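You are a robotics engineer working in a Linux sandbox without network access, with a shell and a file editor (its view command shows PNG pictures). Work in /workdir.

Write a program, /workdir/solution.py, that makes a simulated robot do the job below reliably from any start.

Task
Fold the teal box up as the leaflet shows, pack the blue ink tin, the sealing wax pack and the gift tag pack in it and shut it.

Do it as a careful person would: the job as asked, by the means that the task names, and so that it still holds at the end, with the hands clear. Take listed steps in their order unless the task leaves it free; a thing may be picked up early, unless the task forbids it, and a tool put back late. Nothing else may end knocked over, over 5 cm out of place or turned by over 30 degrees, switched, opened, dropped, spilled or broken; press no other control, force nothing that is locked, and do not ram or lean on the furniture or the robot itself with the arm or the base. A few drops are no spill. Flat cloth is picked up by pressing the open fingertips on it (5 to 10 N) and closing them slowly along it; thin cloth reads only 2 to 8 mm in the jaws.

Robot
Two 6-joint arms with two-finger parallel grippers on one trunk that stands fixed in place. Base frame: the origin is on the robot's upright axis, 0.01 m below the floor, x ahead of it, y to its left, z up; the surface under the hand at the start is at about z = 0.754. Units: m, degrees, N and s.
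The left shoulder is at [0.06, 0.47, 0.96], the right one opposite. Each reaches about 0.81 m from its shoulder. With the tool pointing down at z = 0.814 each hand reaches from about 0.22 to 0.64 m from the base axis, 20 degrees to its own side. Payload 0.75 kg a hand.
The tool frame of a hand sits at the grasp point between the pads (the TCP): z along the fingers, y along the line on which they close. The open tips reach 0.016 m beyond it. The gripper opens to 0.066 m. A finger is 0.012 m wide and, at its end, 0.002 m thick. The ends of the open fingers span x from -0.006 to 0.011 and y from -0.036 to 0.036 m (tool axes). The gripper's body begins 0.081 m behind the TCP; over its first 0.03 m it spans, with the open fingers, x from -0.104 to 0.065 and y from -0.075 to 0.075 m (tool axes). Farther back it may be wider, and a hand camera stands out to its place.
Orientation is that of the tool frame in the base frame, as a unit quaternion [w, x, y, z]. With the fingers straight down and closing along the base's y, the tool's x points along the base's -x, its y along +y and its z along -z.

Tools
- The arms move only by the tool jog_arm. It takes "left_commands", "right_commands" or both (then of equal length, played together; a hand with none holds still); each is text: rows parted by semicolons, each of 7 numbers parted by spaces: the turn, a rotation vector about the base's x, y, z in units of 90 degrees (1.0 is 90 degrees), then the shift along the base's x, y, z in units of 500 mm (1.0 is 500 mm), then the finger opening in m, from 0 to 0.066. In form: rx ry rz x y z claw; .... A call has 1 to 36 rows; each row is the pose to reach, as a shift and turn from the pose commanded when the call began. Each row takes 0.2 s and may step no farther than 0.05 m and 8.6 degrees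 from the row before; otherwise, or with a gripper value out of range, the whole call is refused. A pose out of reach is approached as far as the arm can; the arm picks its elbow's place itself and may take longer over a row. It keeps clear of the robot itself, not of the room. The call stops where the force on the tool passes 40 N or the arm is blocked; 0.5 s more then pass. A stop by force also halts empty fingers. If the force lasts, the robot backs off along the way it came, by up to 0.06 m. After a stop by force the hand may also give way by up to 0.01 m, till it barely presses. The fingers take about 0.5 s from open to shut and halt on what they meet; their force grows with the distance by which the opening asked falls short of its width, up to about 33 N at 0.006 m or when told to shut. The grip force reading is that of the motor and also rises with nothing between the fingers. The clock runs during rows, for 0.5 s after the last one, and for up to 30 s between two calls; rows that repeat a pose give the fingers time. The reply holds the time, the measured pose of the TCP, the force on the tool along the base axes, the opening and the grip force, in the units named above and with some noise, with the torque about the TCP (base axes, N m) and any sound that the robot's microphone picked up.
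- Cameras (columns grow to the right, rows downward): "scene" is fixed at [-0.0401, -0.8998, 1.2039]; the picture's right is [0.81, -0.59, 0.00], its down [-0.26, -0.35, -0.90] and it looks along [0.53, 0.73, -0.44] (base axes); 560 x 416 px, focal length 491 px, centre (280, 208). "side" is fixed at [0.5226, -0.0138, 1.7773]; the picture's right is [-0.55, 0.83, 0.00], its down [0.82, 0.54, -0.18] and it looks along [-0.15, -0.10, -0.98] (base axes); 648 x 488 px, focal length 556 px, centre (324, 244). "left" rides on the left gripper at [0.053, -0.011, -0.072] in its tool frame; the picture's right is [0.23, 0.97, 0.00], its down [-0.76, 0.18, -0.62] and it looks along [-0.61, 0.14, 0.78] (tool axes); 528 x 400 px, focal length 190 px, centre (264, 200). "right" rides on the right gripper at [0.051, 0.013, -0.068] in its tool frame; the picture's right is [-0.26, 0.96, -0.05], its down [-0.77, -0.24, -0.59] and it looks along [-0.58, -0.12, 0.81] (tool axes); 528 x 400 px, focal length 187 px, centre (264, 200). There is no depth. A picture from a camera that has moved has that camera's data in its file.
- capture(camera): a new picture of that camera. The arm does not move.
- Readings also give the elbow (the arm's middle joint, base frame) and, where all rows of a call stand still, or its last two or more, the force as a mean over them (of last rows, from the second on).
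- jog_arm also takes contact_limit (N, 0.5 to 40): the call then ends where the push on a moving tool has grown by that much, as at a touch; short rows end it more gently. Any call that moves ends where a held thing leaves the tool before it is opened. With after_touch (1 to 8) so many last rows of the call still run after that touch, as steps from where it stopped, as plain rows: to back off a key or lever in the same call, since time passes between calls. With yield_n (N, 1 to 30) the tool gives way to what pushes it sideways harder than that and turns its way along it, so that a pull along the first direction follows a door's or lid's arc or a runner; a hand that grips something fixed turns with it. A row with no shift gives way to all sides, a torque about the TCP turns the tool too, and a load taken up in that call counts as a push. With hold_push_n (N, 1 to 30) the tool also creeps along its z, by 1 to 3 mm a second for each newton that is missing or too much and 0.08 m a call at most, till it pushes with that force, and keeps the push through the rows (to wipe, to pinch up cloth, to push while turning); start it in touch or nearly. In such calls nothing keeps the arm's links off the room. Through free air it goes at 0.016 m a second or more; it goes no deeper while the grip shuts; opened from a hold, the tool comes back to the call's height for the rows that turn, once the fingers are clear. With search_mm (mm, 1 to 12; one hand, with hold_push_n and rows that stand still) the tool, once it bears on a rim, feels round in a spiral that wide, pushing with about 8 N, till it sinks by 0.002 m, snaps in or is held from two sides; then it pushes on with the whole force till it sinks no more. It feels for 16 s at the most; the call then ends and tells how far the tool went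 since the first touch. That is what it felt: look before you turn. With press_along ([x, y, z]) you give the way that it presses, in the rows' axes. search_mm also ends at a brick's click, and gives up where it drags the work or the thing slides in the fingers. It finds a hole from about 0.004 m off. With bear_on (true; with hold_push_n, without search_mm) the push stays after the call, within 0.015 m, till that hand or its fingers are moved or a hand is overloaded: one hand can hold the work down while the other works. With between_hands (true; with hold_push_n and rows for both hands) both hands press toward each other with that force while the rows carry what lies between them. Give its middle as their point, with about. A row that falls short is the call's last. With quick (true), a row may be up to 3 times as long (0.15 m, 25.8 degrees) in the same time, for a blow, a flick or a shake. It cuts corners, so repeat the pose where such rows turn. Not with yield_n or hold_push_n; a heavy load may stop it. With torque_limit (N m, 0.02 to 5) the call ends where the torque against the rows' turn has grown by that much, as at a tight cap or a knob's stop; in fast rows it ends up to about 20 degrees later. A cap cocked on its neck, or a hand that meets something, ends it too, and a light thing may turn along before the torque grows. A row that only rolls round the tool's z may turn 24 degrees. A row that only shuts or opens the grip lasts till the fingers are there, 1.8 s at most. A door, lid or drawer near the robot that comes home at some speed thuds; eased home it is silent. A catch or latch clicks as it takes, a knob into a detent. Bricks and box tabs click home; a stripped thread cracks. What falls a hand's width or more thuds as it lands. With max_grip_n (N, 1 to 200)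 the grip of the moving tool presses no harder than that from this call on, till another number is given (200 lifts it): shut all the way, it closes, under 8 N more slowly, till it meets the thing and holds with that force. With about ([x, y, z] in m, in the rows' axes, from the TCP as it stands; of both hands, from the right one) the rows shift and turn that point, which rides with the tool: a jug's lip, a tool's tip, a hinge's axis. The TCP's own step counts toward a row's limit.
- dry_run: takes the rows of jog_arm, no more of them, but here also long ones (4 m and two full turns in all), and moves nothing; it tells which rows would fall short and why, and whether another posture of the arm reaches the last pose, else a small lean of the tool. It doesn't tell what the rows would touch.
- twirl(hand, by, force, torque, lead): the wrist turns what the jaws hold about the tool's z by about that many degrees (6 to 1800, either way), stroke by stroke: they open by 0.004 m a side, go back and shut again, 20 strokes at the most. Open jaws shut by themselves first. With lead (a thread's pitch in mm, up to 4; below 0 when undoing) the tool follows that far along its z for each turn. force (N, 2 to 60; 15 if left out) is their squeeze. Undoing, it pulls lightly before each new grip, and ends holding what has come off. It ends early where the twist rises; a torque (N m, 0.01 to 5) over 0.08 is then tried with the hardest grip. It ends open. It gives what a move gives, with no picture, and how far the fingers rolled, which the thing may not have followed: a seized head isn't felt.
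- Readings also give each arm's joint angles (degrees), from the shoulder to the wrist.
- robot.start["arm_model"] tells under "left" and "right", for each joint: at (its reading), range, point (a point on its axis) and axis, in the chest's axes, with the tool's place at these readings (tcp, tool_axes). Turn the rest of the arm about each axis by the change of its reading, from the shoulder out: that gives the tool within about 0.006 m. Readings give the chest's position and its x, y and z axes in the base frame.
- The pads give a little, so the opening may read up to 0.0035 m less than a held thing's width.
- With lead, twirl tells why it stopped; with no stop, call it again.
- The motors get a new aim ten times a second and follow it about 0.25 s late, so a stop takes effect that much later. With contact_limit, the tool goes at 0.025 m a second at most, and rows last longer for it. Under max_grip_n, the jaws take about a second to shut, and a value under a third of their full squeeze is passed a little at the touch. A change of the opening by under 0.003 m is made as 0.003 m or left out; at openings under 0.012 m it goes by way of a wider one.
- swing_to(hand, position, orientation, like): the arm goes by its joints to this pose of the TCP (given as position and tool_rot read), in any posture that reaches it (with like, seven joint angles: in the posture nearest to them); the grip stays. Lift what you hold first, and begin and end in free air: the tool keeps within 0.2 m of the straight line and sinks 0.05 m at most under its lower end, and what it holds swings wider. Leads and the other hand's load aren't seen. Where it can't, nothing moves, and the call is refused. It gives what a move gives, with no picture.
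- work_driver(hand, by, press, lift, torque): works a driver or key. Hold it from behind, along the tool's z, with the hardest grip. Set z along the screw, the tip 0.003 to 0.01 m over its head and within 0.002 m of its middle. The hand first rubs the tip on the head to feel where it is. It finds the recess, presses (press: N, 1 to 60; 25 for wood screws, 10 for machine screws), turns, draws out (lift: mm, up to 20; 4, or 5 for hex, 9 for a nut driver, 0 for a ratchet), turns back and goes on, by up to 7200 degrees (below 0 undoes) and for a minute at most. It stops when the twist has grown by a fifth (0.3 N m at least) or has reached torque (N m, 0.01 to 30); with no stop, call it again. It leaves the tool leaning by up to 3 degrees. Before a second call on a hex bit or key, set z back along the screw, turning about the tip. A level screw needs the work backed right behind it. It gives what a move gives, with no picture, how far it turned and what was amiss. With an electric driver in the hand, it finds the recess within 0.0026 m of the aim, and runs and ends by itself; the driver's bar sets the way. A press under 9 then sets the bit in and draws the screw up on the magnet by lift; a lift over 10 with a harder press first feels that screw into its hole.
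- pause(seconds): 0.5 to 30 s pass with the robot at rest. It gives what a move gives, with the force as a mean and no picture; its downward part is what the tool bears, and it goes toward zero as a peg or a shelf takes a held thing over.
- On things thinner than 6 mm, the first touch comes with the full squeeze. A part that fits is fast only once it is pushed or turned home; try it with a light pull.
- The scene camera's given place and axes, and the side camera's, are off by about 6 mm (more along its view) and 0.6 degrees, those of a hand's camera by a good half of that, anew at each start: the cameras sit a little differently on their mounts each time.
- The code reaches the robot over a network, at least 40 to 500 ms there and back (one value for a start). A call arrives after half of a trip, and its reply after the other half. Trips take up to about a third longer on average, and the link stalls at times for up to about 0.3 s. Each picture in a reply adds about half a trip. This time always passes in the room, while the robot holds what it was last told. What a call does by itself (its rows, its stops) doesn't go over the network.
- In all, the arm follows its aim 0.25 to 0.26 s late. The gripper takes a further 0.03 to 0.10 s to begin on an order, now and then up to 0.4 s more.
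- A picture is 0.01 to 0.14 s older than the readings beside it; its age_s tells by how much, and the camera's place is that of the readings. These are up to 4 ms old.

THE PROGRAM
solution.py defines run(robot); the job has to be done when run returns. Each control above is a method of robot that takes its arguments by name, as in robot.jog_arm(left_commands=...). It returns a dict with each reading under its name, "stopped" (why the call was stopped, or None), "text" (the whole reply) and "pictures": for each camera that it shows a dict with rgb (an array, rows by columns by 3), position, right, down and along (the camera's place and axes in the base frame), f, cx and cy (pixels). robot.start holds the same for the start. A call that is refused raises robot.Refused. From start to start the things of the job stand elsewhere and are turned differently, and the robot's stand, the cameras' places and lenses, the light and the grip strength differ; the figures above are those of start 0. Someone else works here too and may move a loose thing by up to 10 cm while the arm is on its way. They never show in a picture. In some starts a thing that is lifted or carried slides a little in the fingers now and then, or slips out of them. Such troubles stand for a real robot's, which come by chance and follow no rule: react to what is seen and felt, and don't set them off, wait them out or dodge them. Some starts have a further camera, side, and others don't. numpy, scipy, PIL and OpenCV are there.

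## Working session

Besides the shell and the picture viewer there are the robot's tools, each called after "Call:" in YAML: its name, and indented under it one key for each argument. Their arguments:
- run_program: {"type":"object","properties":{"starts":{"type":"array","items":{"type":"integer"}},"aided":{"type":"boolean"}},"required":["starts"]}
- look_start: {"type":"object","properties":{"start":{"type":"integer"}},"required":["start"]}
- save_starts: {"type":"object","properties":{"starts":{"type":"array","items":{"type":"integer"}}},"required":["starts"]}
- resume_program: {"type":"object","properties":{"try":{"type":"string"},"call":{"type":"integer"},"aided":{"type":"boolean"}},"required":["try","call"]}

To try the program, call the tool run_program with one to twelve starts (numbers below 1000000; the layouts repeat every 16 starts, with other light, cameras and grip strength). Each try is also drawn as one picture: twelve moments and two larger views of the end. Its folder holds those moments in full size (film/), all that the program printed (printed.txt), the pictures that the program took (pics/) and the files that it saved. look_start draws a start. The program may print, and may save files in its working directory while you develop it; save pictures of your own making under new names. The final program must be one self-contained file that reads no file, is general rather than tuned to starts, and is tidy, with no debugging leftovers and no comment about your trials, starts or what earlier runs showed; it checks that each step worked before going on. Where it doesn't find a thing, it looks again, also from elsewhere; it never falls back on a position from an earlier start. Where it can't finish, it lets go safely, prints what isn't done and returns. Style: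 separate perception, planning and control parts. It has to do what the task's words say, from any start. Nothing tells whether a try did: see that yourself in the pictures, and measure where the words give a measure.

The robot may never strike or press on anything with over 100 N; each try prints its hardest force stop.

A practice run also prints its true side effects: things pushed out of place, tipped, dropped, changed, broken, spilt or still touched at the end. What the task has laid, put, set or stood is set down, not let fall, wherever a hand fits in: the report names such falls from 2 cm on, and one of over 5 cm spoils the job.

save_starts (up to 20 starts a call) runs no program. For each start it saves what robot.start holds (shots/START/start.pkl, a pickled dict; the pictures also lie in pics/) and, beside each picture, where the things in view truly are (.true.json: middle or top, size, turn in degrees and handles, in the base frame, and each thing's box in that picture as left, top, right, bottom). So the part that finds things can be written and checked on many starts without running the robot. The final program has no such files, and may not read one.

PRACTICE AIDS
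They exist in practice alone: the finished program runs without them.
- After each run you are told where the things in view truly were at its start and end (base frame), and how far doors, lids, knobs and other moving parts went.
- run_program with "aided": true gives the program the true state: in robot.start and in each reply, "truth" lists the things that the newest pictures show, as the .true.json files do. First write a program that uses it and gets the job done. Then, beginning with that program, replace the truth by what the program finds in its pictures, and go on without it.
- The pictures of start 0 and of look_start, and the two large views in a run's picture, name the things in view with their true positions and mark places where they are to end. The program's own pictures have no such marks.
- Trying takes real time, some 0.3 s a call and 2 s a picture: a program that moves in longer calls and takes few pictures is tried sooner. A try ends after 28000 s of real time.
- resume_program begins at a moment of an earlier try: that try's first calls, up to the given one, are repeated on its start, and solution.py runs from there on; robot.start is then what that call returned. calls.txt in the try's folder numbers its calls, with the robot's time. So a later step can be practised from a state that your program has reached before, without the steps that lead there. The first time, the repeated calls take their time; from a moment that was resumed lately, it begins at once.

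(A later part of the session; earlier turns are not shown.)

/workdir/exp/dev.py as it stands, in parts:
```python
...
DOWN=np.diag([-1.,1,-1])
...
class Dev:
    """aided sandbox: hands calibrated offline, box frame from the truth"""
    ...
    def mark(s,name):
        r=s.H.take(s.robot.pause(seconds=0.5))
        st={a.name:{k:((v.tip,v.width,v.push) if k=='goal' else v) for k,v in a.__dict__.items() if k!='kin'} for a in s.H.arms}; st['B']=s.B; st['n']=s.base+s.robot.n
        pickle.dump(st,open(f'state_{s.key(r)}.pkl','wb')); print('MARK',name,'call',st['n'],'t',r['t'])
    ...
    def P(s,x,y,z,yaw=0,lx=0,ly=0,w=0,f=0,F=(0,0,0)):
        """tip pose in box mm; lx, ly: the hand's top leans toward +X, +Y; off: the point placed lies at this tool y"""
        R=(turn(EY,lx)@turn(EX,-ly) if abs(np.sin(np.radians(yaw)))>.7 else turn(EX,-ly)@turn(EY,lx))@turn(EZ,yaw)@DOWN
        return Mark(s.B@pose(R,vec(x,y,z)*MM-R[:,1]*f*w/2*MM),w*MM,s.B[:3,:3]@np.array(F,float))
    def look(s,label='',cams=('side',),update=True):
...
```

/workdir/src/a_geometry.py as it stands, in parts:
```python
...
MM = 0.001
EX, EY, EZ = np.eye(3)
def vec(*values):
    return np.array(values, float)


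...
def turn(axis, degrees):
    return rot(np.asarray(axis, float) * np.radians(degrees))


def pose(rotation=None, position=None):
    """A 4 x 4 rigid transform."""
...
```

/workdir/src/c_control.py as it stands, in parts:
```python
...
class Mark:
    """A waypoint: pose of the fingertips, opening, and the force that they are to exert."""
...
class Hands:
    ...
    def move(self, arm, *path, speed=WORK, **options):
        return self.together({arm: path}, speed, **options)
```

Call:
resume_program:
  try: "020_start1"
  call: 50
  aided: true

```text
start 1: the program ran to its end; ended at 153 s after 51 calls; force stops 1, the hardest at 47 N; side effects: the hand isn't clear of order box; picture: runs/021_start1/film.png
truly, at the start (base frame, m): teal box middle [0.333, -0.059, 0.753], turned -173.0 degrees; blue ink tin middle [0.344, 0.212, 0.765], turned 32.0 degrees; teal box inside top [0.333, -0.061, 0.755], turned -173.0 degrees; sealing wax pack middle [0.328, 0.29, 0.766], turned -6.0 degrees; gift tag pack middle [0.337, 0.364, 0.764], turned 171.0 degrees; teal box front wall middle [0.32, 0.048, 0.753], turned to -0.0 degrees (shut 90.0, open 0.0); teal box wall top middle [0.317, 0.078, 0.753], turned to -0.0 degrees (shut 90.0, open 0.0); teal box left front ear middle [0.44, 0.062, 0.753], turned to -0.0 degrees (shut 90.0, open 0.0); teal box inner wall middle [0.313, 0.107, 0.753], turned to -0.0 degrees (shut 90.0, open 0.0); teal box left side middle [0.453, -0.045, 0.753], turned to 0.0 degrees (shut 90.0, open 0.0); teal box right front ear middle [0.201, 0.033, 0.753], turned to -0.0 degrees (shut 90.0, open 0.0); teal box right side middle [0.213, -0.073, 0.753], turned to 0.0 degrees (shut 90.0, open 0.0); teal box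 back wall middle [0.346, -0.167, 0.753], turned to -0.0 degrees (shut 90.0, open 0.0); teal box left back ear middle [0.465, -0.152, 0.753], turned to 0.0 degrees (shut 90.0, open 0.0); teal box right back ear middle [0.226, -0.18, 0.753], turned to 0.0 degrees (shut 90.0, open 0.0); picking tray middle [0.342, 0.292, 0.758], turned -7.0 degrees
truly, at the end (base frame, m): teal box middle [0.27, -0.067, 0.753], turned -176.0 degrees; blue ink tin middle [0.344, 0.212, 0.765], turned 32.0 degrees; teal box inside top [0.27, -0.069, 0.755], turned -176.0 degrees; sealing wax pack middle [0.328, 0.29, 0.766], turned -6.0 degrees; gift tag pack middle [0.337, 0.364, 0.764], turned 171.0 degrees; teal box left side middle [0.371, -0.06, 0.779], turned to 73.3 degrees (shut 90.0, open 0.0); teal box left back ear middle [0.38, -0.167, 0.779], turned to -1.1 degrees (shut 90.0, open 0.0); teal box left front ear middle [0.364, 0.048, 0.779], turned to -1.1 degrees (shut 90.0, open 0.0); teal box back wall middle [0.278, -0.175, 0.753], turned to 0.0 degrees (shut 90.0, open 0.0); teal box front wall middle [0.262, 0.041, 0.753], turned to 0.1 degrees (shut 90.0, open 0.0); teal box left lid wing middle [0.396, -0.273, 0.754], turned to 0.8 degrees (shut 90.0, open 0.0); teal box wall top middle [0.26, 0.07, 0.753], turned to -0.0 degrees (shut 90.0, open 0.0); teal box lid middle [0.286, -0.278, 0.753], turned to -0.0 degrees (shut 90.0, open 0.0); teal box inner wall middle [0.257, 0.1, 0.753], turned to -0.0 degrees (shut 90.0, open 0.0); teal box right side middle [0.15, -0.076, 0.753], turned to 0.0 degrees (shut 90.0, open 0.0); teal box right back ear middle [0.158, -0.184, 0.753], turned to 0.1 degrees (shut 90.0, open 0.0)
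truly, parts that move: teal box front wall turns from 90 (shut) to 0 (open) degrees: -0 at the start, -0 to 0.8 on the way, 0.1 at the end; teal box wall top turns from 90 (shut) to 0 (open) degrees: -0 at the start, -0 to -0 on the way, -0 at the end; teal box left front ear turns from 90 (shut) to 0 (open) degrees: -0 at the start, -1.1 to -0 on the way, -1.1 at the end; teal box inner wall turns from 90 (shut) to 0 (open) degrees: -0 at the start, -0 to -0 on the way, -0 at the end; teal box left side turns from 90 (shut) to 0 (open) degrees: 0 at the start, 0 to 134.8 on the way, 73.3 at the end; teal box right front ear turns from 90 (shut) to 0 (open) degrees: -0 at the start, -0 to -0 on the way, -0 at the end; teal box right side turns from 90 (shut) to 0 (open) degrees: 0 at the start, 0 to 0 on the way, 0 at the end; teal box back wall turns from 90 (shut) to 0 (open) degrees: -0 at the start, -0 to 1.3 on the way, 0 at the end
53 down LS=23.3 | box 0 0 0.0 tilt 0 | r [113.4 -30.8   1.2] e[-1.4 -0.8 -0.7] w65.9 g0.0 F[ 2. -0. 21.]
56 fold 53 LS=46.5 | box -2 -0 -0.5 tilt 0 | r [108.5 -32.5   9.9] e[ 1.2 -2.5 -0.5] w51.5 g2.6 F[9. 5. 9.]
58   back LS=24.2 | box -3 -1 -0.3 tilt 0 | r [112.1 -32.4   1.3] e[-0.3 -2.4 -0.7] w58.1 g1.2 F[-6. -4. 19.]
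61 fold 70 LS=40.5 | box -11 -2 -0.9 tilt 0 | r [107.3 -34.9  13.1] e[ 4.8 -4.9  2.4] w43.6 g8.1 F[ 6.  5. 11.]
63   back LS=23.2 | box -12 -2 -0.7 tilt 0 | r [111.2 -29.5   1.2] e[-1.2  0.5 -0.8] w58.7 g0.9 F[-4. -3. 18.]
66 fold 90 LS=40.1 | box -16 -3 -1.1 tilt 0 | r [105.9 -31.1  21.4] e[ 9.8 -1.1 11.4] w33.3 g13.0 F[ 6.  3. 16.]
68   back LS=4.4 FW=0.8 BW=1.3 LW=0.8 | box -21 -5 -0.3 tilt 4 | r [111.7 -32.9   1. ] e[-0.7 -2.9 -1. ] w58.3 g1.9 F[-7. -6. 19.]
71 fold 90 LS=3.9 FW=0.7 LW=0.8 | box -17 -2 -2.0 tilt 1 | r [ 98.3 -33.2   9.5] e[ 2.2 -3.2 -0.5] w27.5 g0.0 F[7. 6. 7.]
74   back LS=2.0 FW=0.7 BW=0.4 LW=0.8 | box -21 -2 -1.7 tilt 2 | r [111.1 -32.9   0.9] e[-1.3 -2.9 -1.1] w58.3 g1.8 F[-7. -6. 20.]
76 off LS=11.1 FW=0.6 LW=0.8 | box -20 -1 -1.7 tilt 0 | r [136.9 -24.6  20.5] e[ 0.7 -0.   1.6] w63.5 g0.0 F[ 1.  1. -4.]
81 fold 110 LS=47.1 LW=0.8 | box -14 -1 -0.7 tilt 0 | r [106.3 -34.2  26.8] e[15.6 -4.2 17.3] w30.8 g33.0 F[ 5.  0. 26.]
83   back LS=13.9 LW=0.8 | box -14 -1 -0.2 tilt 0 | r [132.2 -30.3  10.3] e[ 2.6 -1.3  0.3] w62.8 g0.0 F[ 1.  0. -4.]
89 fold 130 LS=41.5 LW=0.8 | box -13 4 -0.4 tilt 0 | r [ 99.8 -28.9  40.5] e[-0.7 -0.1 -0.4] w31.7 g0.2 F[ 2.  3. -4.] stopped in row 18 (right hand): the force on the tool passed its limit at 47 N (the readings are from after the stop); the commanded pose is now the measured onet: 117.0
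91   back LS=30.7 LW=0.8 | box -13 5 -0.4 tilt 0 | r [128.8 -33.4  11.3] e[0.3 0.1 1.3] w63.7 g0.0 F[ 0.  2. -4.]
96 fold 150 LS=134.8 LFE=-1.0 LBE=-1.0 LW=0.8 | box -3 -0 -0.2 tilt 0 | r [ 87.9 -32.6   5.4] e[ 9.8 -2.6  4. ] w1.8 g33.5 F[ 6.  1. 20.]
98   back LS=73.3 LFE=-1.1 LBE=-1.1 LW=0.8 | box -9 -1 0.3 tilt 0 | r [125.  -29.3  11. ] e[1.5 0.3 1. ] w66.1 g0.0 F[-1.  1. -4.]
100 later LS=73.3 LFE=-1.1 LBE=-1.1 LW=0.8 | box 0 0 0.0 tilt 0 | r [125.  -29.3  11. ] e[1.5 0.3 1. ] w66.1 g0.0 F[-1.  1. -4.]
MARK up call 101 t 153.0
```

```bash
cd /workdir
cat > exp/e11.py <<'E'
def run(robot):
    d=Dev(robot); H=d.H; R=d.R; L=d.L; P=d.P; d.only=[R]
    cs=lambda a:(np.cos(np.radians(a)),np.sin(np.radians(a)))
    def Q(a,tilt,w,F=20,z=3): return P(94-a,-10,z+2*np.sin(np.radians(max(tilt,0))),90,-tilt,0,w,1,(0,0,-F))
    def tipon(th,a,r):
        c,s=cs(th); e=vec(a+r*c+1.5*s,1.5+r*s-1.5*c-4); return Q(a,np.degrees(np.arctan2(e[1],e[0])),np.hypot(*e))
    a=46
    H.move(R,Q(5,0,66,0,70),Q(a,0,66,0,70),Q(a,0,66,0),Q(a,0,66)); d.look('down',('right','side'),False)
    H.move(R,Q(a,15,66)); d.look('15',('right','scene','side'),False)
    H.move(R,Q(a,30,62)); d.look('30',('right','scene','side'),False)
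    path=[tipon(th,a,r) for th,r in ((100,32),(120,32),(135,32),(150,33),(160,35),(168,38))]
    for m in path:
        H.move(R,m); d.look('arc',('right','scene','side'),False)
    d.mark('flat')
    H.move(R,*path[::-1],Q(a,30,62),Q(a,15,66),Q(a,0,66),Q(a,0,66,0),Q(a,0,66,0,70)); d.look('off',('right','scene','side'))
    d.mark('up')
E
./mk e11
```

```text
(no output)
```

Call:
resume_program:
  try: "021_start1"
  call: 101
  aided: true

```text
start 1: the program ran to its end; ended at 186 s after 41 calls; force stops 1, the hardest at 47 N; side effects: none; picture: runs/022_start1/film.png
truly, at the start (base frame, m): teal box middle [0.333, -0.059, 0.753], turned -173.0 degrees; blue ink tin middle [0.344, 0.212, 0.765], turned 32.0 degrees; teal box inside top [0.333, -0.061, 0.755], turned -173.0 degrees; sealing wax pack middle [0.328, 0.29, 0.766], turned -6.0 degrees; gift tag pack middle [0.337, 0.364, 0.764], turned 171.0 degrees; teal box front wall middle [0.32, 0.048, 0.753], turned to -0.0 degrees (shut 90.0, open 0.0); teal box wall top middle [0.317, 0.078, 0.753], turned to -0.0 degrees (shut 90.0, open 0.0); teal box left front ear middle [0.44, 0.062, 0.753], turned to -0.0 degrees (shut 90.0, open 0.0); teal box inner wall middle [0.313, 0.107, 0.753], turned to -0.0 degrees (shut 90.0, open 0.0); teal box left side middle [0.453, -0.045, 0.753], turned to 0.0 degrees (shut 90.0, open 0.0); teal box right front ear middle [0.201, 0.033, 0.753], turned to -0.0 degrees (shut 90.0, open 0.0); teal box right side middle [0.213, -0.073, 0.753], turned to 0.0 degrees (shut 90.0, open 0.0); teal box back wall middle [0.346, -0.167, 0.753], turned to -0.0 degrees (shut 90.0, open 0.0); teal box left back ear middle [0.465, -0.152, 0.753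], turned to 0.0 degrees (shut 90.0, open 0.0); teal box right back ear middle [0.226, -0.18, 0.753], turned to 0.0 degrees (shut 90.0, open 0.0); picking tray middle [0.342, 0.292, 0.758], turned -7.0 degrees
truly, at the end (base frame, m): teal box middle [0.262, -0.069, 0.753], turned -175.0 degrees; blue ink tin middle [0.344, 0.212, 0.765], turned 32.0 degrees; teal box inside top [0.262, -0.071, 0.755], turned -175.0 degrees; sealing wax pack middle [0.328, 0.29, 0.766], turned -6.0 degrees; gift tag pack middle [0.337, 0.364, 0.764], turned 171.0 degrees; teal box left side middle [0.358, -0.061, 0.78], turned to 86.0 degrees (shut 90.0, open 0.0); teal box left back ear middle [0.37, -0.168, 0.779], turned to -7.9 degrees (shut 90.0, open 0.0); teal box left front ear middle [0.353, 0.046, 0.779], turned to -7.7 degrees (shut 90.0, open 0.0); teal box back wall middle [0.271, -0.177, 0.753], turned to 0.0 degrees (shut 90.0, open 0.0); teal box front wall middle [0.253, 0.039, 0.753], turned to 0.1 degrees (shut 90.0, open 0.0); teal box wall top middle [0.251, 0.069, 0.753], turned to -0.0 degrees (shut 90.0, open 0.0); teal box inner wall middle [0.248, 0.098, 0.753], turned to -0.0 degrees (shut 90.0, open 0.0); teal box left lid wing middle [0.389, -0.274, 0.754], turned to 0.8 degrees (shut 90.0, open 0.0); teal box right side middle [0.142, -0.079, 0.753], turned to 0.0 degrees (shut 90.0, open 0.0); teal box lid middle [0.279, -0.279, 0.753], turned to -0.0 degrees (shut 90.0, open 0.0); teal box right front ear middle [0.133, 0.028, 0.753], turned to 0.0 degrees (shut 90.0, open 0.0)
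truly, parts that move: teal box front wall turns from 90 (shut) to 0 (open) degrees: -0 at the start, -0 to 0.8 on the way, 0.1 at the end; teal box wall top turns from 90 (shut) to 0 (open) degrees: -0 at the start, -0 to -0 on the way, -0 at the end; teal box left front ear turns from 90 (shut) to 0 (open) degrees: -0 at the start, -22.8 to -0 on the way, -7.7 at the end; teal box inner wall turns from 90 (shut) to 0 (open) degrees: -0 at the start, -0 to -0 on the way, -0 at the end; teal box left side turns from 90 (shut) to 0 (open) degrees: 0 at the start, 0 to 146.2 on the way, 86 at the end; teal box right front ear turns from 90 (shut) to 0 (open) degrees: -0 at the start, -0 to -0 on the way, 0 at the end; teal box right side turns from 90 (shut) to 0 (open) degrees: 0 at the start, 0 to 0 on the way, 0 at the end; teal box back wall turns from 90 (shut) to 0 (open) degrees: -0 at the start, -0 to 1.3 on the way, 0 at the end
104 down LS=73.3 LFE=-1.1 LBE=-1.1 LW=0.8 | box 0 0 0.0 tilt 0 | r [ 79.7 -10.5   2.5] e[-1.3 -0.5 -0.5] w65.9 g0.0 F[ 5.  2. 28.]
108 15 LS=80.6 LFE=-1.1 LBE=-1.1 LW=0.8 | box 0 0 0.0 tilt 0 | r [ 78.3 -10.8  11.3] e[-1.6 -0.8 -0.7] w65.3 g0.0 F[ 5.  5. 14.]
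112 30 LS=95.6 LFE=-1.1 LBE=-1.1 LW=0.8 | box 0 0 0.0 tilt 0 | r [ 73.2 -10.9  18.9] e[-1.6 -0.9 -0.6] w61.4 g0.0 F[ 2.  4. 14.]
116 arc LS=109.0 LFE=-1.1 LBE=-1.1 LW=0.8 | box -0 -0 0.0 tilt 0 | r [ 68.9 -11.2  18.1] e[-0.1 -1.2 -0.7] w50.0 g0.0 F[ 1.  0. 22.]
120 arc LS=122.9 LFE=-1.1 LBE=-1.1 LW=0.8 | box -0 -0 0.0 tilt 0 | r [ 64.4 -11.3  16.7] e[ 0.8 -1.3 -0.6] w39.4 g0.0 F[ 1. -0. 23.]
124 arc LS=132.7 LFE=-1.3 LBE=-1.3 LW=0.8 | box -0 -0 0.0 tilt 0 | r [ 62.9 -11.9  14.3] e[ 2.7 -1.9 -0.6] w31.1 g0.1 F[ 2.  1. 23.]
128 arc LS=142.6 LFE=-11.9 LBE=-12.1 LW=0.8 | box -0 -0 0.0 tilt 0 | r [ 62.7 -12.2  13.1] e[ 5.6 -2.2  1.2] w23.8 g7.8 F[ 4.  1. 21.]
132 arc LS=145.3 LFE=-19.8 LBE=-20.0 LW=0.8 | box -1 -0 0.1 tilt 0 | r [ 62.8 -12.3  13. ] e[ 7.9 -2.3  3.3] w19.6 g7.3 F[ 5.  1. 14.]
136 arc LS=146.0 LFE=-21.9 LBE=-22.2 LW=0.8 | box -6 -1 0.4 tilt 0 | r [ 62.1 -12.4  13.1] e[ 9.5 -2.4  5.5] w13.7 g6.6 F[ 3. -1. 15.]
MARK flat call 137 t 177.5
141 off LS=86.0 LFE=-7.7 LBE=-7.9 LW=0.8 | box -8 -1 0.6 tilt 0 | r [ 90.5 -10.7  69.5] e[ 1.6 -1.  -0.5] w65.5 g0.0 F[ 1.  1. -3.]
MARK up call 142 t 186.3
```

```bash
cd /workdir && W=400 ./py show.py last 4 right,scene 0,1,8,9,16,17,18,19
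cat > exp/e12.py <<'E'
cs=lambda a:(np.cos(np.radians(a)),np.sin(np.radians(a)))
class Fl:
    def __init__(s,d,arm,name,hx,hy,ang,r,flip=False):
        s.d,s.arm,s.name,s.r,s.flip=d,arm,name,r,flip; s.F=pose(turn(EZ,ang),vec(hx,hy,0)*MM)
    def Q(s,a,tilt,w,F=20,z=3,cmd=None):
        r=turn(EY,-tilt)@turn(EZ,90)@DOWN
        p=vec(-a,0,z+2*np.sin(np.radians(max(tilt,0))))-r[:,1]*w/2
        return Mark(s.d.B@s.F@pose(r@turn(EZ,180*s.flip),p*MM),(cmd or w)*MM,(0,0,-F))
    def E(s,th,a):
        c,n=cs(th); return vec(a+s.r*c+1.5*n,1.5+s.r*n-1.5*c-3)
    def noslip(s,th,a,h,tmax=48):
        e=s.E(th,a); t=min(tmax,np.degrees(np.arctan2(e[1],e[0])-np.arcsin(min(1,h/np.hypot(*e))))); c,n=cs(t)
        return t,e@vec(c,n)-0.09*(e@vec(-n,c))
    def tipon(s,th,a,r):
        c,n=cs(th); e=vec(a+r*c+1.5*n,1.5+r*n-1.5*c-4); return np.degrees(np.arctan2(e[1],e[0])),np.hypot(*e)
    def look(s,l,up=False,cams=()): return s.d.look(l,(s.arm.name,)+cams+('side',),up),s.d.robot.truth[s.name]['now']
    def pinch(s,th0,tilt,hold=0):
        H=s.d.H; Q=s.Q; a=10; w=s.E(th0,a)[0]; wo=min(66,w+5); t=-np.degrees(3/w)
        H.move(s.arm,Q(a,t,wo,0,40),speed=H.FAST); H.move(s.arm,Q(a,t,wo,0,8),Q(a,t,wo,0),Q(a,t,wo))
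        H.move(s.arm,Q(a,t,w,cmd=w-8),speed=H.SLOW,max_grip_n=9)
        H.move(s.arm,*[Q(a,k,w-1,cmd=w-8) for k in np.linspace(t,tilt,int(tilt/5)+2)],speed=(0.01,7)); s.look('pinched %d'%tilt)
        if hold: s.d.robot.pause(seconds=hold)
        H.move(s.arm,*[Q(a,k,w-1,cmd=w-8) for k in np.linspace(tilt,tilt*.35,5)],speed=(0.01,7))
        H.move(s.arm,Q(a,tilt*.35,wo,3),Q(a,tilt*.3,wo,0),Q(a,0,wo,0,20),max_grip_n=200); return s.look('  rest',True)[1]
    def stroke(s,th0,th1,a,hold=0):
        H=s.d.H; Q=s.Q; h=s.E(th0,a)[1]; wo=min(66,s.E(th0,a)[0]+4)
        path=[Q(a,*s.noslip(t,a,h)) for t in np.linspace(th0,th1,12)]
        H.move(s.arm,Q(a,0,wo,0,20),Q(a,0,wo,0),Q(a,0,wo),*path); s.look('stroke %d'%th1,cams=('scene',))
        if hold: s.d.robot.pause(seconds=hold)
        H.move(s.arm,*path[:3:-1],Q(a,0,wo,0),Q(a,0,wo,0,20)); return s.look('  rest',True)[1]
    def flatten(s,th0,th1,hold=0):
        H=s.d.H; Q=s.Q; a=min(s.r-4,66-s.E(th0,0)[0]); rc=s.r*.65
        path=[Q(a,15,min(66,a+24))]+[Q(a,*s.tipon(t,a,rc)) for t in np.linspace(85,th1,8)]
        H.move(s.arm,Q(a,0,66,0,20),Q(a,0,66,0),Q(a,0,66),*path); s.look('flat %d'%th1,cams=('scene',))
        if hold: s.d.robot.pause(seconds=hold)
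        H.move(s.arm,*path[::-1],Q(a,0,66,0),Q(a,0,66,0,20)); return s.look('  rest',True)[1]
E
cp exp/e12.py exp/fl.py; cat >> exp/e12.py <<'E'
def run(robot):
    d=Dev(robot); H=d.H; R=d.R; L=d.L; P=d.P; d.only=[R]
    f=Fl(d,R,'left lid wing',89.3,-220,0,44.2)
    H.move(R,f.Q(10,0,66,0,75),speed=H.FAST)
    a=f.pinch(0,20); a=f.pinch(a,55); 
    a=f.stroke(a,90,22); a=f.stroke(a,90,22); a=f.stroke(a,90,22,20); a=f.stroke(a,125,22)
    a=f.flatten(a,150); a=f.flatten(a,170);  a=f.flatten(a,170,20)
    H.move(R,f.Q(40,0,66,0,75))
    d.robot.pause(seconds=30); f.look('later')
    d.mark('up')
E
./mk e12
```

```text
Traceback (most recent call last):
  File "/workdir/show.py", line 21, in <module>
    if len(sys.argv)>4: ims=eval('ims['+sys.argv[4]+']') if ':' in sys.argv[4] else [ims[int(i)] for i in sys.argv[4].split(',')]
                                                                                     ~~~^^^^^^^^
IndexError: list index out of range
```

View /workdir/tmp/m.png

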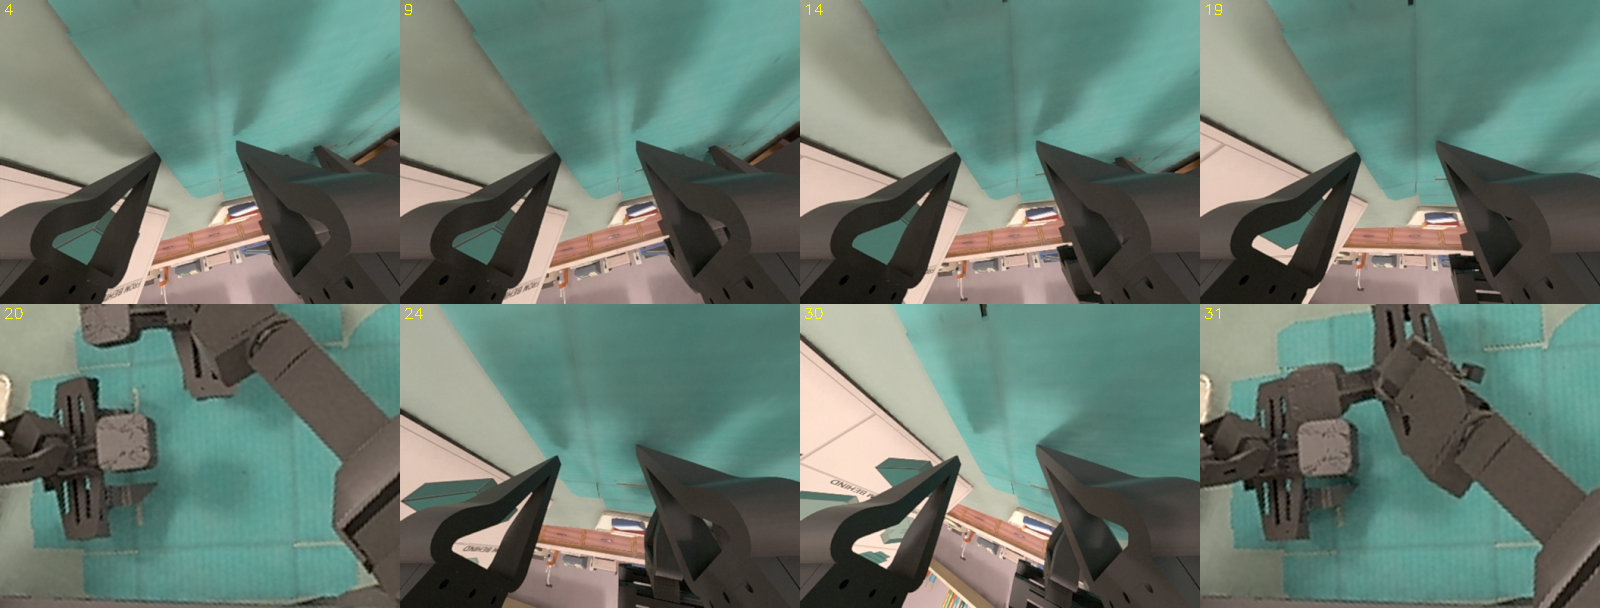

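Call:
resume_program:
  try: "022_start1"
  call: 142
  aided: true

```text
start 1: the program ran to its end; ended at 362 s after 84 calls; force stops 1, the hardest at 47 N; side effects: none; picture: runs/023_start1/film.png
truly, at the start (base frame, m): teal box middle [0.333, -0.059, 0.753], turned -173.0 degrees; blue ink tin middle [0.344, 0.212, 0.765], turned 32.0 degrees; teal box inside top [0.333, -0.061, 0.755], turned -173.0 degrees; sealing wax pack middle [0.328, 0.29, 0.766], turned -6.0 degrees; gift tag pack middle [0.337, 0.364, 0.764], turned 171.0 degrees; teal box front wall middle [0.32, 0.048, 0.753], turned to -0.0 degrees (shut 90.0, open 0.0); teal box wall top middle [0.317, 0.078, 0.753], turned to -0.0 degrees (shut 90.0, open 0.0); teal box left front ear middle [0.44, 0.062, 0.753], turned to -0.0 degrees (shut 90.0, open 0.0); teal box inner wall middle [0.313, 0.107, 0.753], turned to -0.0 degrees (shut 90.0, open 0.0); teal box left side middle [0.453, -0.045, 0.753], turned to 0.0 degrees (shut 90.0, open 0.0); teal box right front ear middle [0.201, 0.033, 0.753], turned to -0.0 degrees (shut 90.0, open 0.0); teal box right side middle [0.213, -0.073, 0.753], turned to 0.0 degrees (shut 90.0, open 0.0); teal box back wall middle [0.346, -0.167, 0.753], turned to -0.0 degrees (shut 90.0, open 0.0); teal box left back ear middle [0.465, -0.152, 0.753], turned to 0.0 degrees (shut 90.0, open 0.0); teal box right back ear middle [0.226, -0.18, 0.753], turned to 0.0 degrees (shut 90.0, open 0.0); picking tray middle [0.342, 0.292, 0.758], turned -7.0 degrees
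truly, at the end (base frame, m): teal box middle [0.226, -0.054, 0.753], turned 163.0 degrees; blue ink tin middle [0.344, 0.212, 0.765], turned 32.0 degrees; teal box inside top [0.226, -0.056, 0.755], turned 163.0 degrees; sealing wax pack middle [0.328, 0.29, 0.766], turned -6.0 degrees; gift tag pack middle [0.337, 0.364, 0.764], turned 171.0 degrees; teal box left lid wing middle [0.256, -0.288, 0.771], turned to 62.5 degrees (shut 90.0, open 0.0); teal box lid middle [0.163, -0.256, 0.753], turned to -0.0 degrees (shut 90.0, open 0.0); teal box left back ear middle [0.29, -0.186, 0.779], turned to -7.9 degrees (shut 90.0, open 0.0); teal box lid flap middle [0.133, -0.35, 0.753], turned to 0.1 degrees (shut 90.0, open 0.0); teal box back wall middle [0.194, -0.157, 0.753], turned to 0.0 degrees (shut 90.0, open 0.0); teal box left side middle [0.318, -0.083, 0.78], turned to 85.2 degrees (shut 90.0, open 0.0); picking tray middle [0.342, 0.292, 0.758], turned -7.0 degrees; teal box left front ear middle [0.354, 0.018, 0.779], turned to -7.7 degrees (shut 90.0, open 0.0); teal box front wall middle [0.259, 0.049, 0.753], turned to 0.0 degrees (shut 90.0, open 0.0); teal box wall top middle [0.268, 0.078, 0.753], turned to 0.0 degrees (shut 90.0, open 0.0); teal box inner wall middle [0.276, 0.106, 0.753], turned to 0.0 degrees (shut 90.0, open 0.0)
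truly, parts that move: teal box front wall turns from 90 (shut) to 0 (open) degrees: -0 at the start, -0 to 0.1 on the way, 0 at the end; teal box wall top turns from 90 (shut) to 0 (open) degrees: -0 at the start, -0 to -0 on the way, 0 at the end; teal box left front ear turns from 90 (shut) to 0 (open) degrees: -0 at the start, -22.8 to -0 on the way, -7.7 at the end; teal box inner wall turns from 90 (shut) to 0 (open) degrees: -0 at the start, -0 to -0 on the way, 0 at the end; teal box left side turns from 90 (shut) to 0 (open) degrees: 0 at the start, 0 to 146.2 on the way, 85.2 at the end; teal box right front ear turns from 90 (shut) to 0 (open) degrees: -0 at the start, -0 to -0 on the way, -0 at the end; teal box right side turns from 90 (shut) to 0 (open) degrees: 0 at the start, 0 to 0 on the way, 0 at the end; teal box back wall turns from 90 (shut) to 0 (open) degrees: -0 at the start, -0 to 0.1 on the way, 0 at the end
x 0 0 0.0 tilt 0 | r [  83.7 -220.1   10.2] e[ 0.1 -0.1 -0.3] w34.7 g0.0 F[ 4.  1. 10.]
186   rest LS=85.7 LFE=-7.7 LBE=-7.9 LW=54.1 | box -2 -0 0.0 tilt 0 | r [  98.3 -220.5   19.8] e[ 0.8 -0.5 -0.2] w56.7 g0.0 F[-0.  0. -4.]
190 stroke 125 LS=85.6 LFE=-7.7 LBE=-7.9 LW=114.1 | box -4 0 -1.2 tilt 0 | r [  75.6 -222.1    5.7] e[ 4.  -2.1  0.1] w11.0 g3.7 F[ 3. -1. 12.]
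193   rest LS=85.6 LFE=-7.7 LBE=-7.9 LW=61.9 | box -9 0 -1.0 tilt 0 | r [ 106.2 -218.7   20.4] e[-0.3 -0.1  0.4] w53.5 g0.0 F[ 0.  0. -4.]
198 flat 150 LS=85.6 LFE=-7.7 LBE=-7.9 LW=65.0 | box -12 4 -5.1 tilt 0 | r [  66.9 -220.9   18.2] e[-0.5 -0.3 -0.5] w43.0 g0.8 F[-0.  2. -4.] right hand out of reach, approached as far as the arm can: row 20 (row 20: the arm would meet the robot's body; short by 0.005 m and 5.0 degrees)
202   rest LS=85.4 LFE=-7.7 LBE=-7.9 LW=77.7 | box -16 3 -3.9 tilt 0 | r [ 100.6 -214.7   26.6] e[-0.4 -0.1 -1.2] w19.3 g1.5 F[-1. -2.  3.] right hand out of reach, approached as far as the arm can: row 1 (row 1: the arm would meet the robot's body; short by 0.005 m and 1.0 degrees) stopped (right hand): the held thing left the tool; the commanded pose is now the measured one
207 flat 170 LS=85.4 LFE=-7.7 LBE=-7.9 LW=62.4 | box 0 0 0.0 tilt 0 | r [  77.7 -223.8    6.8] e[-1.  -0.9 -0.7] w66.1 g0.0 F[ 0. -1. -4.] stopped in row 17 (right hand): the force on the tool passed its limit at 47 N (the readings are from after the stop); the commanded pose is now the measured onet: 293.8
211   rest LS=85.3 LFE=-7.7 LBE=-7.9 LW=83.3 | box -3 5 -6.5 tilt 4 | r [  93.8 -219.5    8.3] e[-1.2  0.4 -0.2] w11.9 g1.1 F[-0.  1. -4.] right hand out of reach, approached as far as the arm can: row 4 (row 4: the arm would meet the robot's body; short by 0.008 m and 4.0 degrees)
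216 flat 170 LS=85.3 LFE=-7.7 LBE=-7.9 LW=62.4 | box 0 -0 -0.9 tilt 0 | r [  79.3 -222.7    9.9] e[-1.1 -1.2 -1. ] w65.7 g0.0 F[-1.  0. -5.] right hand out of reach, approached as far as the arm can: row 13 (row 13: the arm would meet the robot's body; short by 0.002 m and 4.0 degrees)
221   rest LS=85.2 LFE=-7.7 LBE=-7.9 LW=79.3 | box 1 3 -4.9 tilt 3 | r [  94.2 -218.4   13.2] e[-0.7 -1.5 -0.5] w11.7 g0.8 F[ 1. -1. -5.] right hand out of reach, approached as far as the arm can: row 2 (row 2: the arm would meet the robot's body; short by 0.013 m and 3.0 degrees)
225 later LS=85.2 LFE=-7.7 LBE=-7.9 LW=62.5 | box 1 0 -0.2 tilt 0 | r [  82.3 -219.2   73.9] e[-0.   0.8 -1.1] w65.9 g0.2 F[-1.  0. -3.]
MARK up call 226 t 361.5
```

```bash
cd /workdir && head -10 runs/023_start1/printed.txt | sed 's/LS=.*LW/LW/' | cut -c1-170;  W=400 ./py show.py 022_start1 4 right,scene 0,1,2,7,13,14,17,18
```

```text
149 pinched 20 LW=9.8 | box -0 0 -1.1 tilt 0 | r [ 104.7 -220.8   12.2] e[ 0.4 -0.8 -0.6] w51.5 g5.8 F[ 7.  3. 11.]
153   rest LW=7.1 | box -1 1 -1.4 tilt 0 | r [ 116.  -216.8   19.9] e[ 0.5  1.  -0.1] w59.2 g0.0 F[-5. -2.  1.]
159 pinched 55 LW=28.2 | box 2 0 -1.6 tilt 0 | r [  93.2 -219.7   22.5] e[-1.3  0.3 -3.9] w43.9 g0.2 F[ 5.  4. 14.]
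163   rest LW=21.2 | box 0 0 -1.8 tilt 0 | r [ 115.9 -215.5   20.1] e[0.3 0.9 0.1] w59.4 g0.1 F[-5. -2.  1.]
168 stroke 90 LW=42.1 | box -7 2 -2.3 tilt 0 | r [  86.4 -219.4   25.1] e[0.4 1.2 0.8] w44.8 g0.0 F[ 2.  2. -6.] stopped in row 31 (right hand): the held thing left the t
171   rest LW=42.1 | box -7 2 -2.4 tilt 0 | r [ 116.4 -216.7   19. ] e[ 0.1  0.8 -1. ] w63.5 g0.0 F[-0.  0. -5.]
175 stroke 90 LW=91.6 | box 1 -0 0.2 tilt 0 | r [  84.5 -220.5   12.4] e[ 0.3 -0.5 -0.3] w39.6 g0.0 F[ 1. -0. 21.]
178   rest LW=48.3 | box 0 0 0.0 tilt 0 | r [  97.3 -219.9   19.6] e[ 0.1  0.1 -0.4] w59.9 g0.1 F[-1.  0. -4.]
182 stroke 90 LW=92.8 | box 0 0 0.0 tilt 0 | r [  83.7 -220.1   10.2] e[ 0.1 -0.1 -0.3] w34.7 g0.0 F[ 4.  1. 10.]
186   rest LW=54.1 | box -2 -0 0.0 tilt 0 | r [  98.3 -220.5   19.8] e[ 0.8 -0.5 -0.2] w56.7 g0.0 F[-0.  0. -4.]
```

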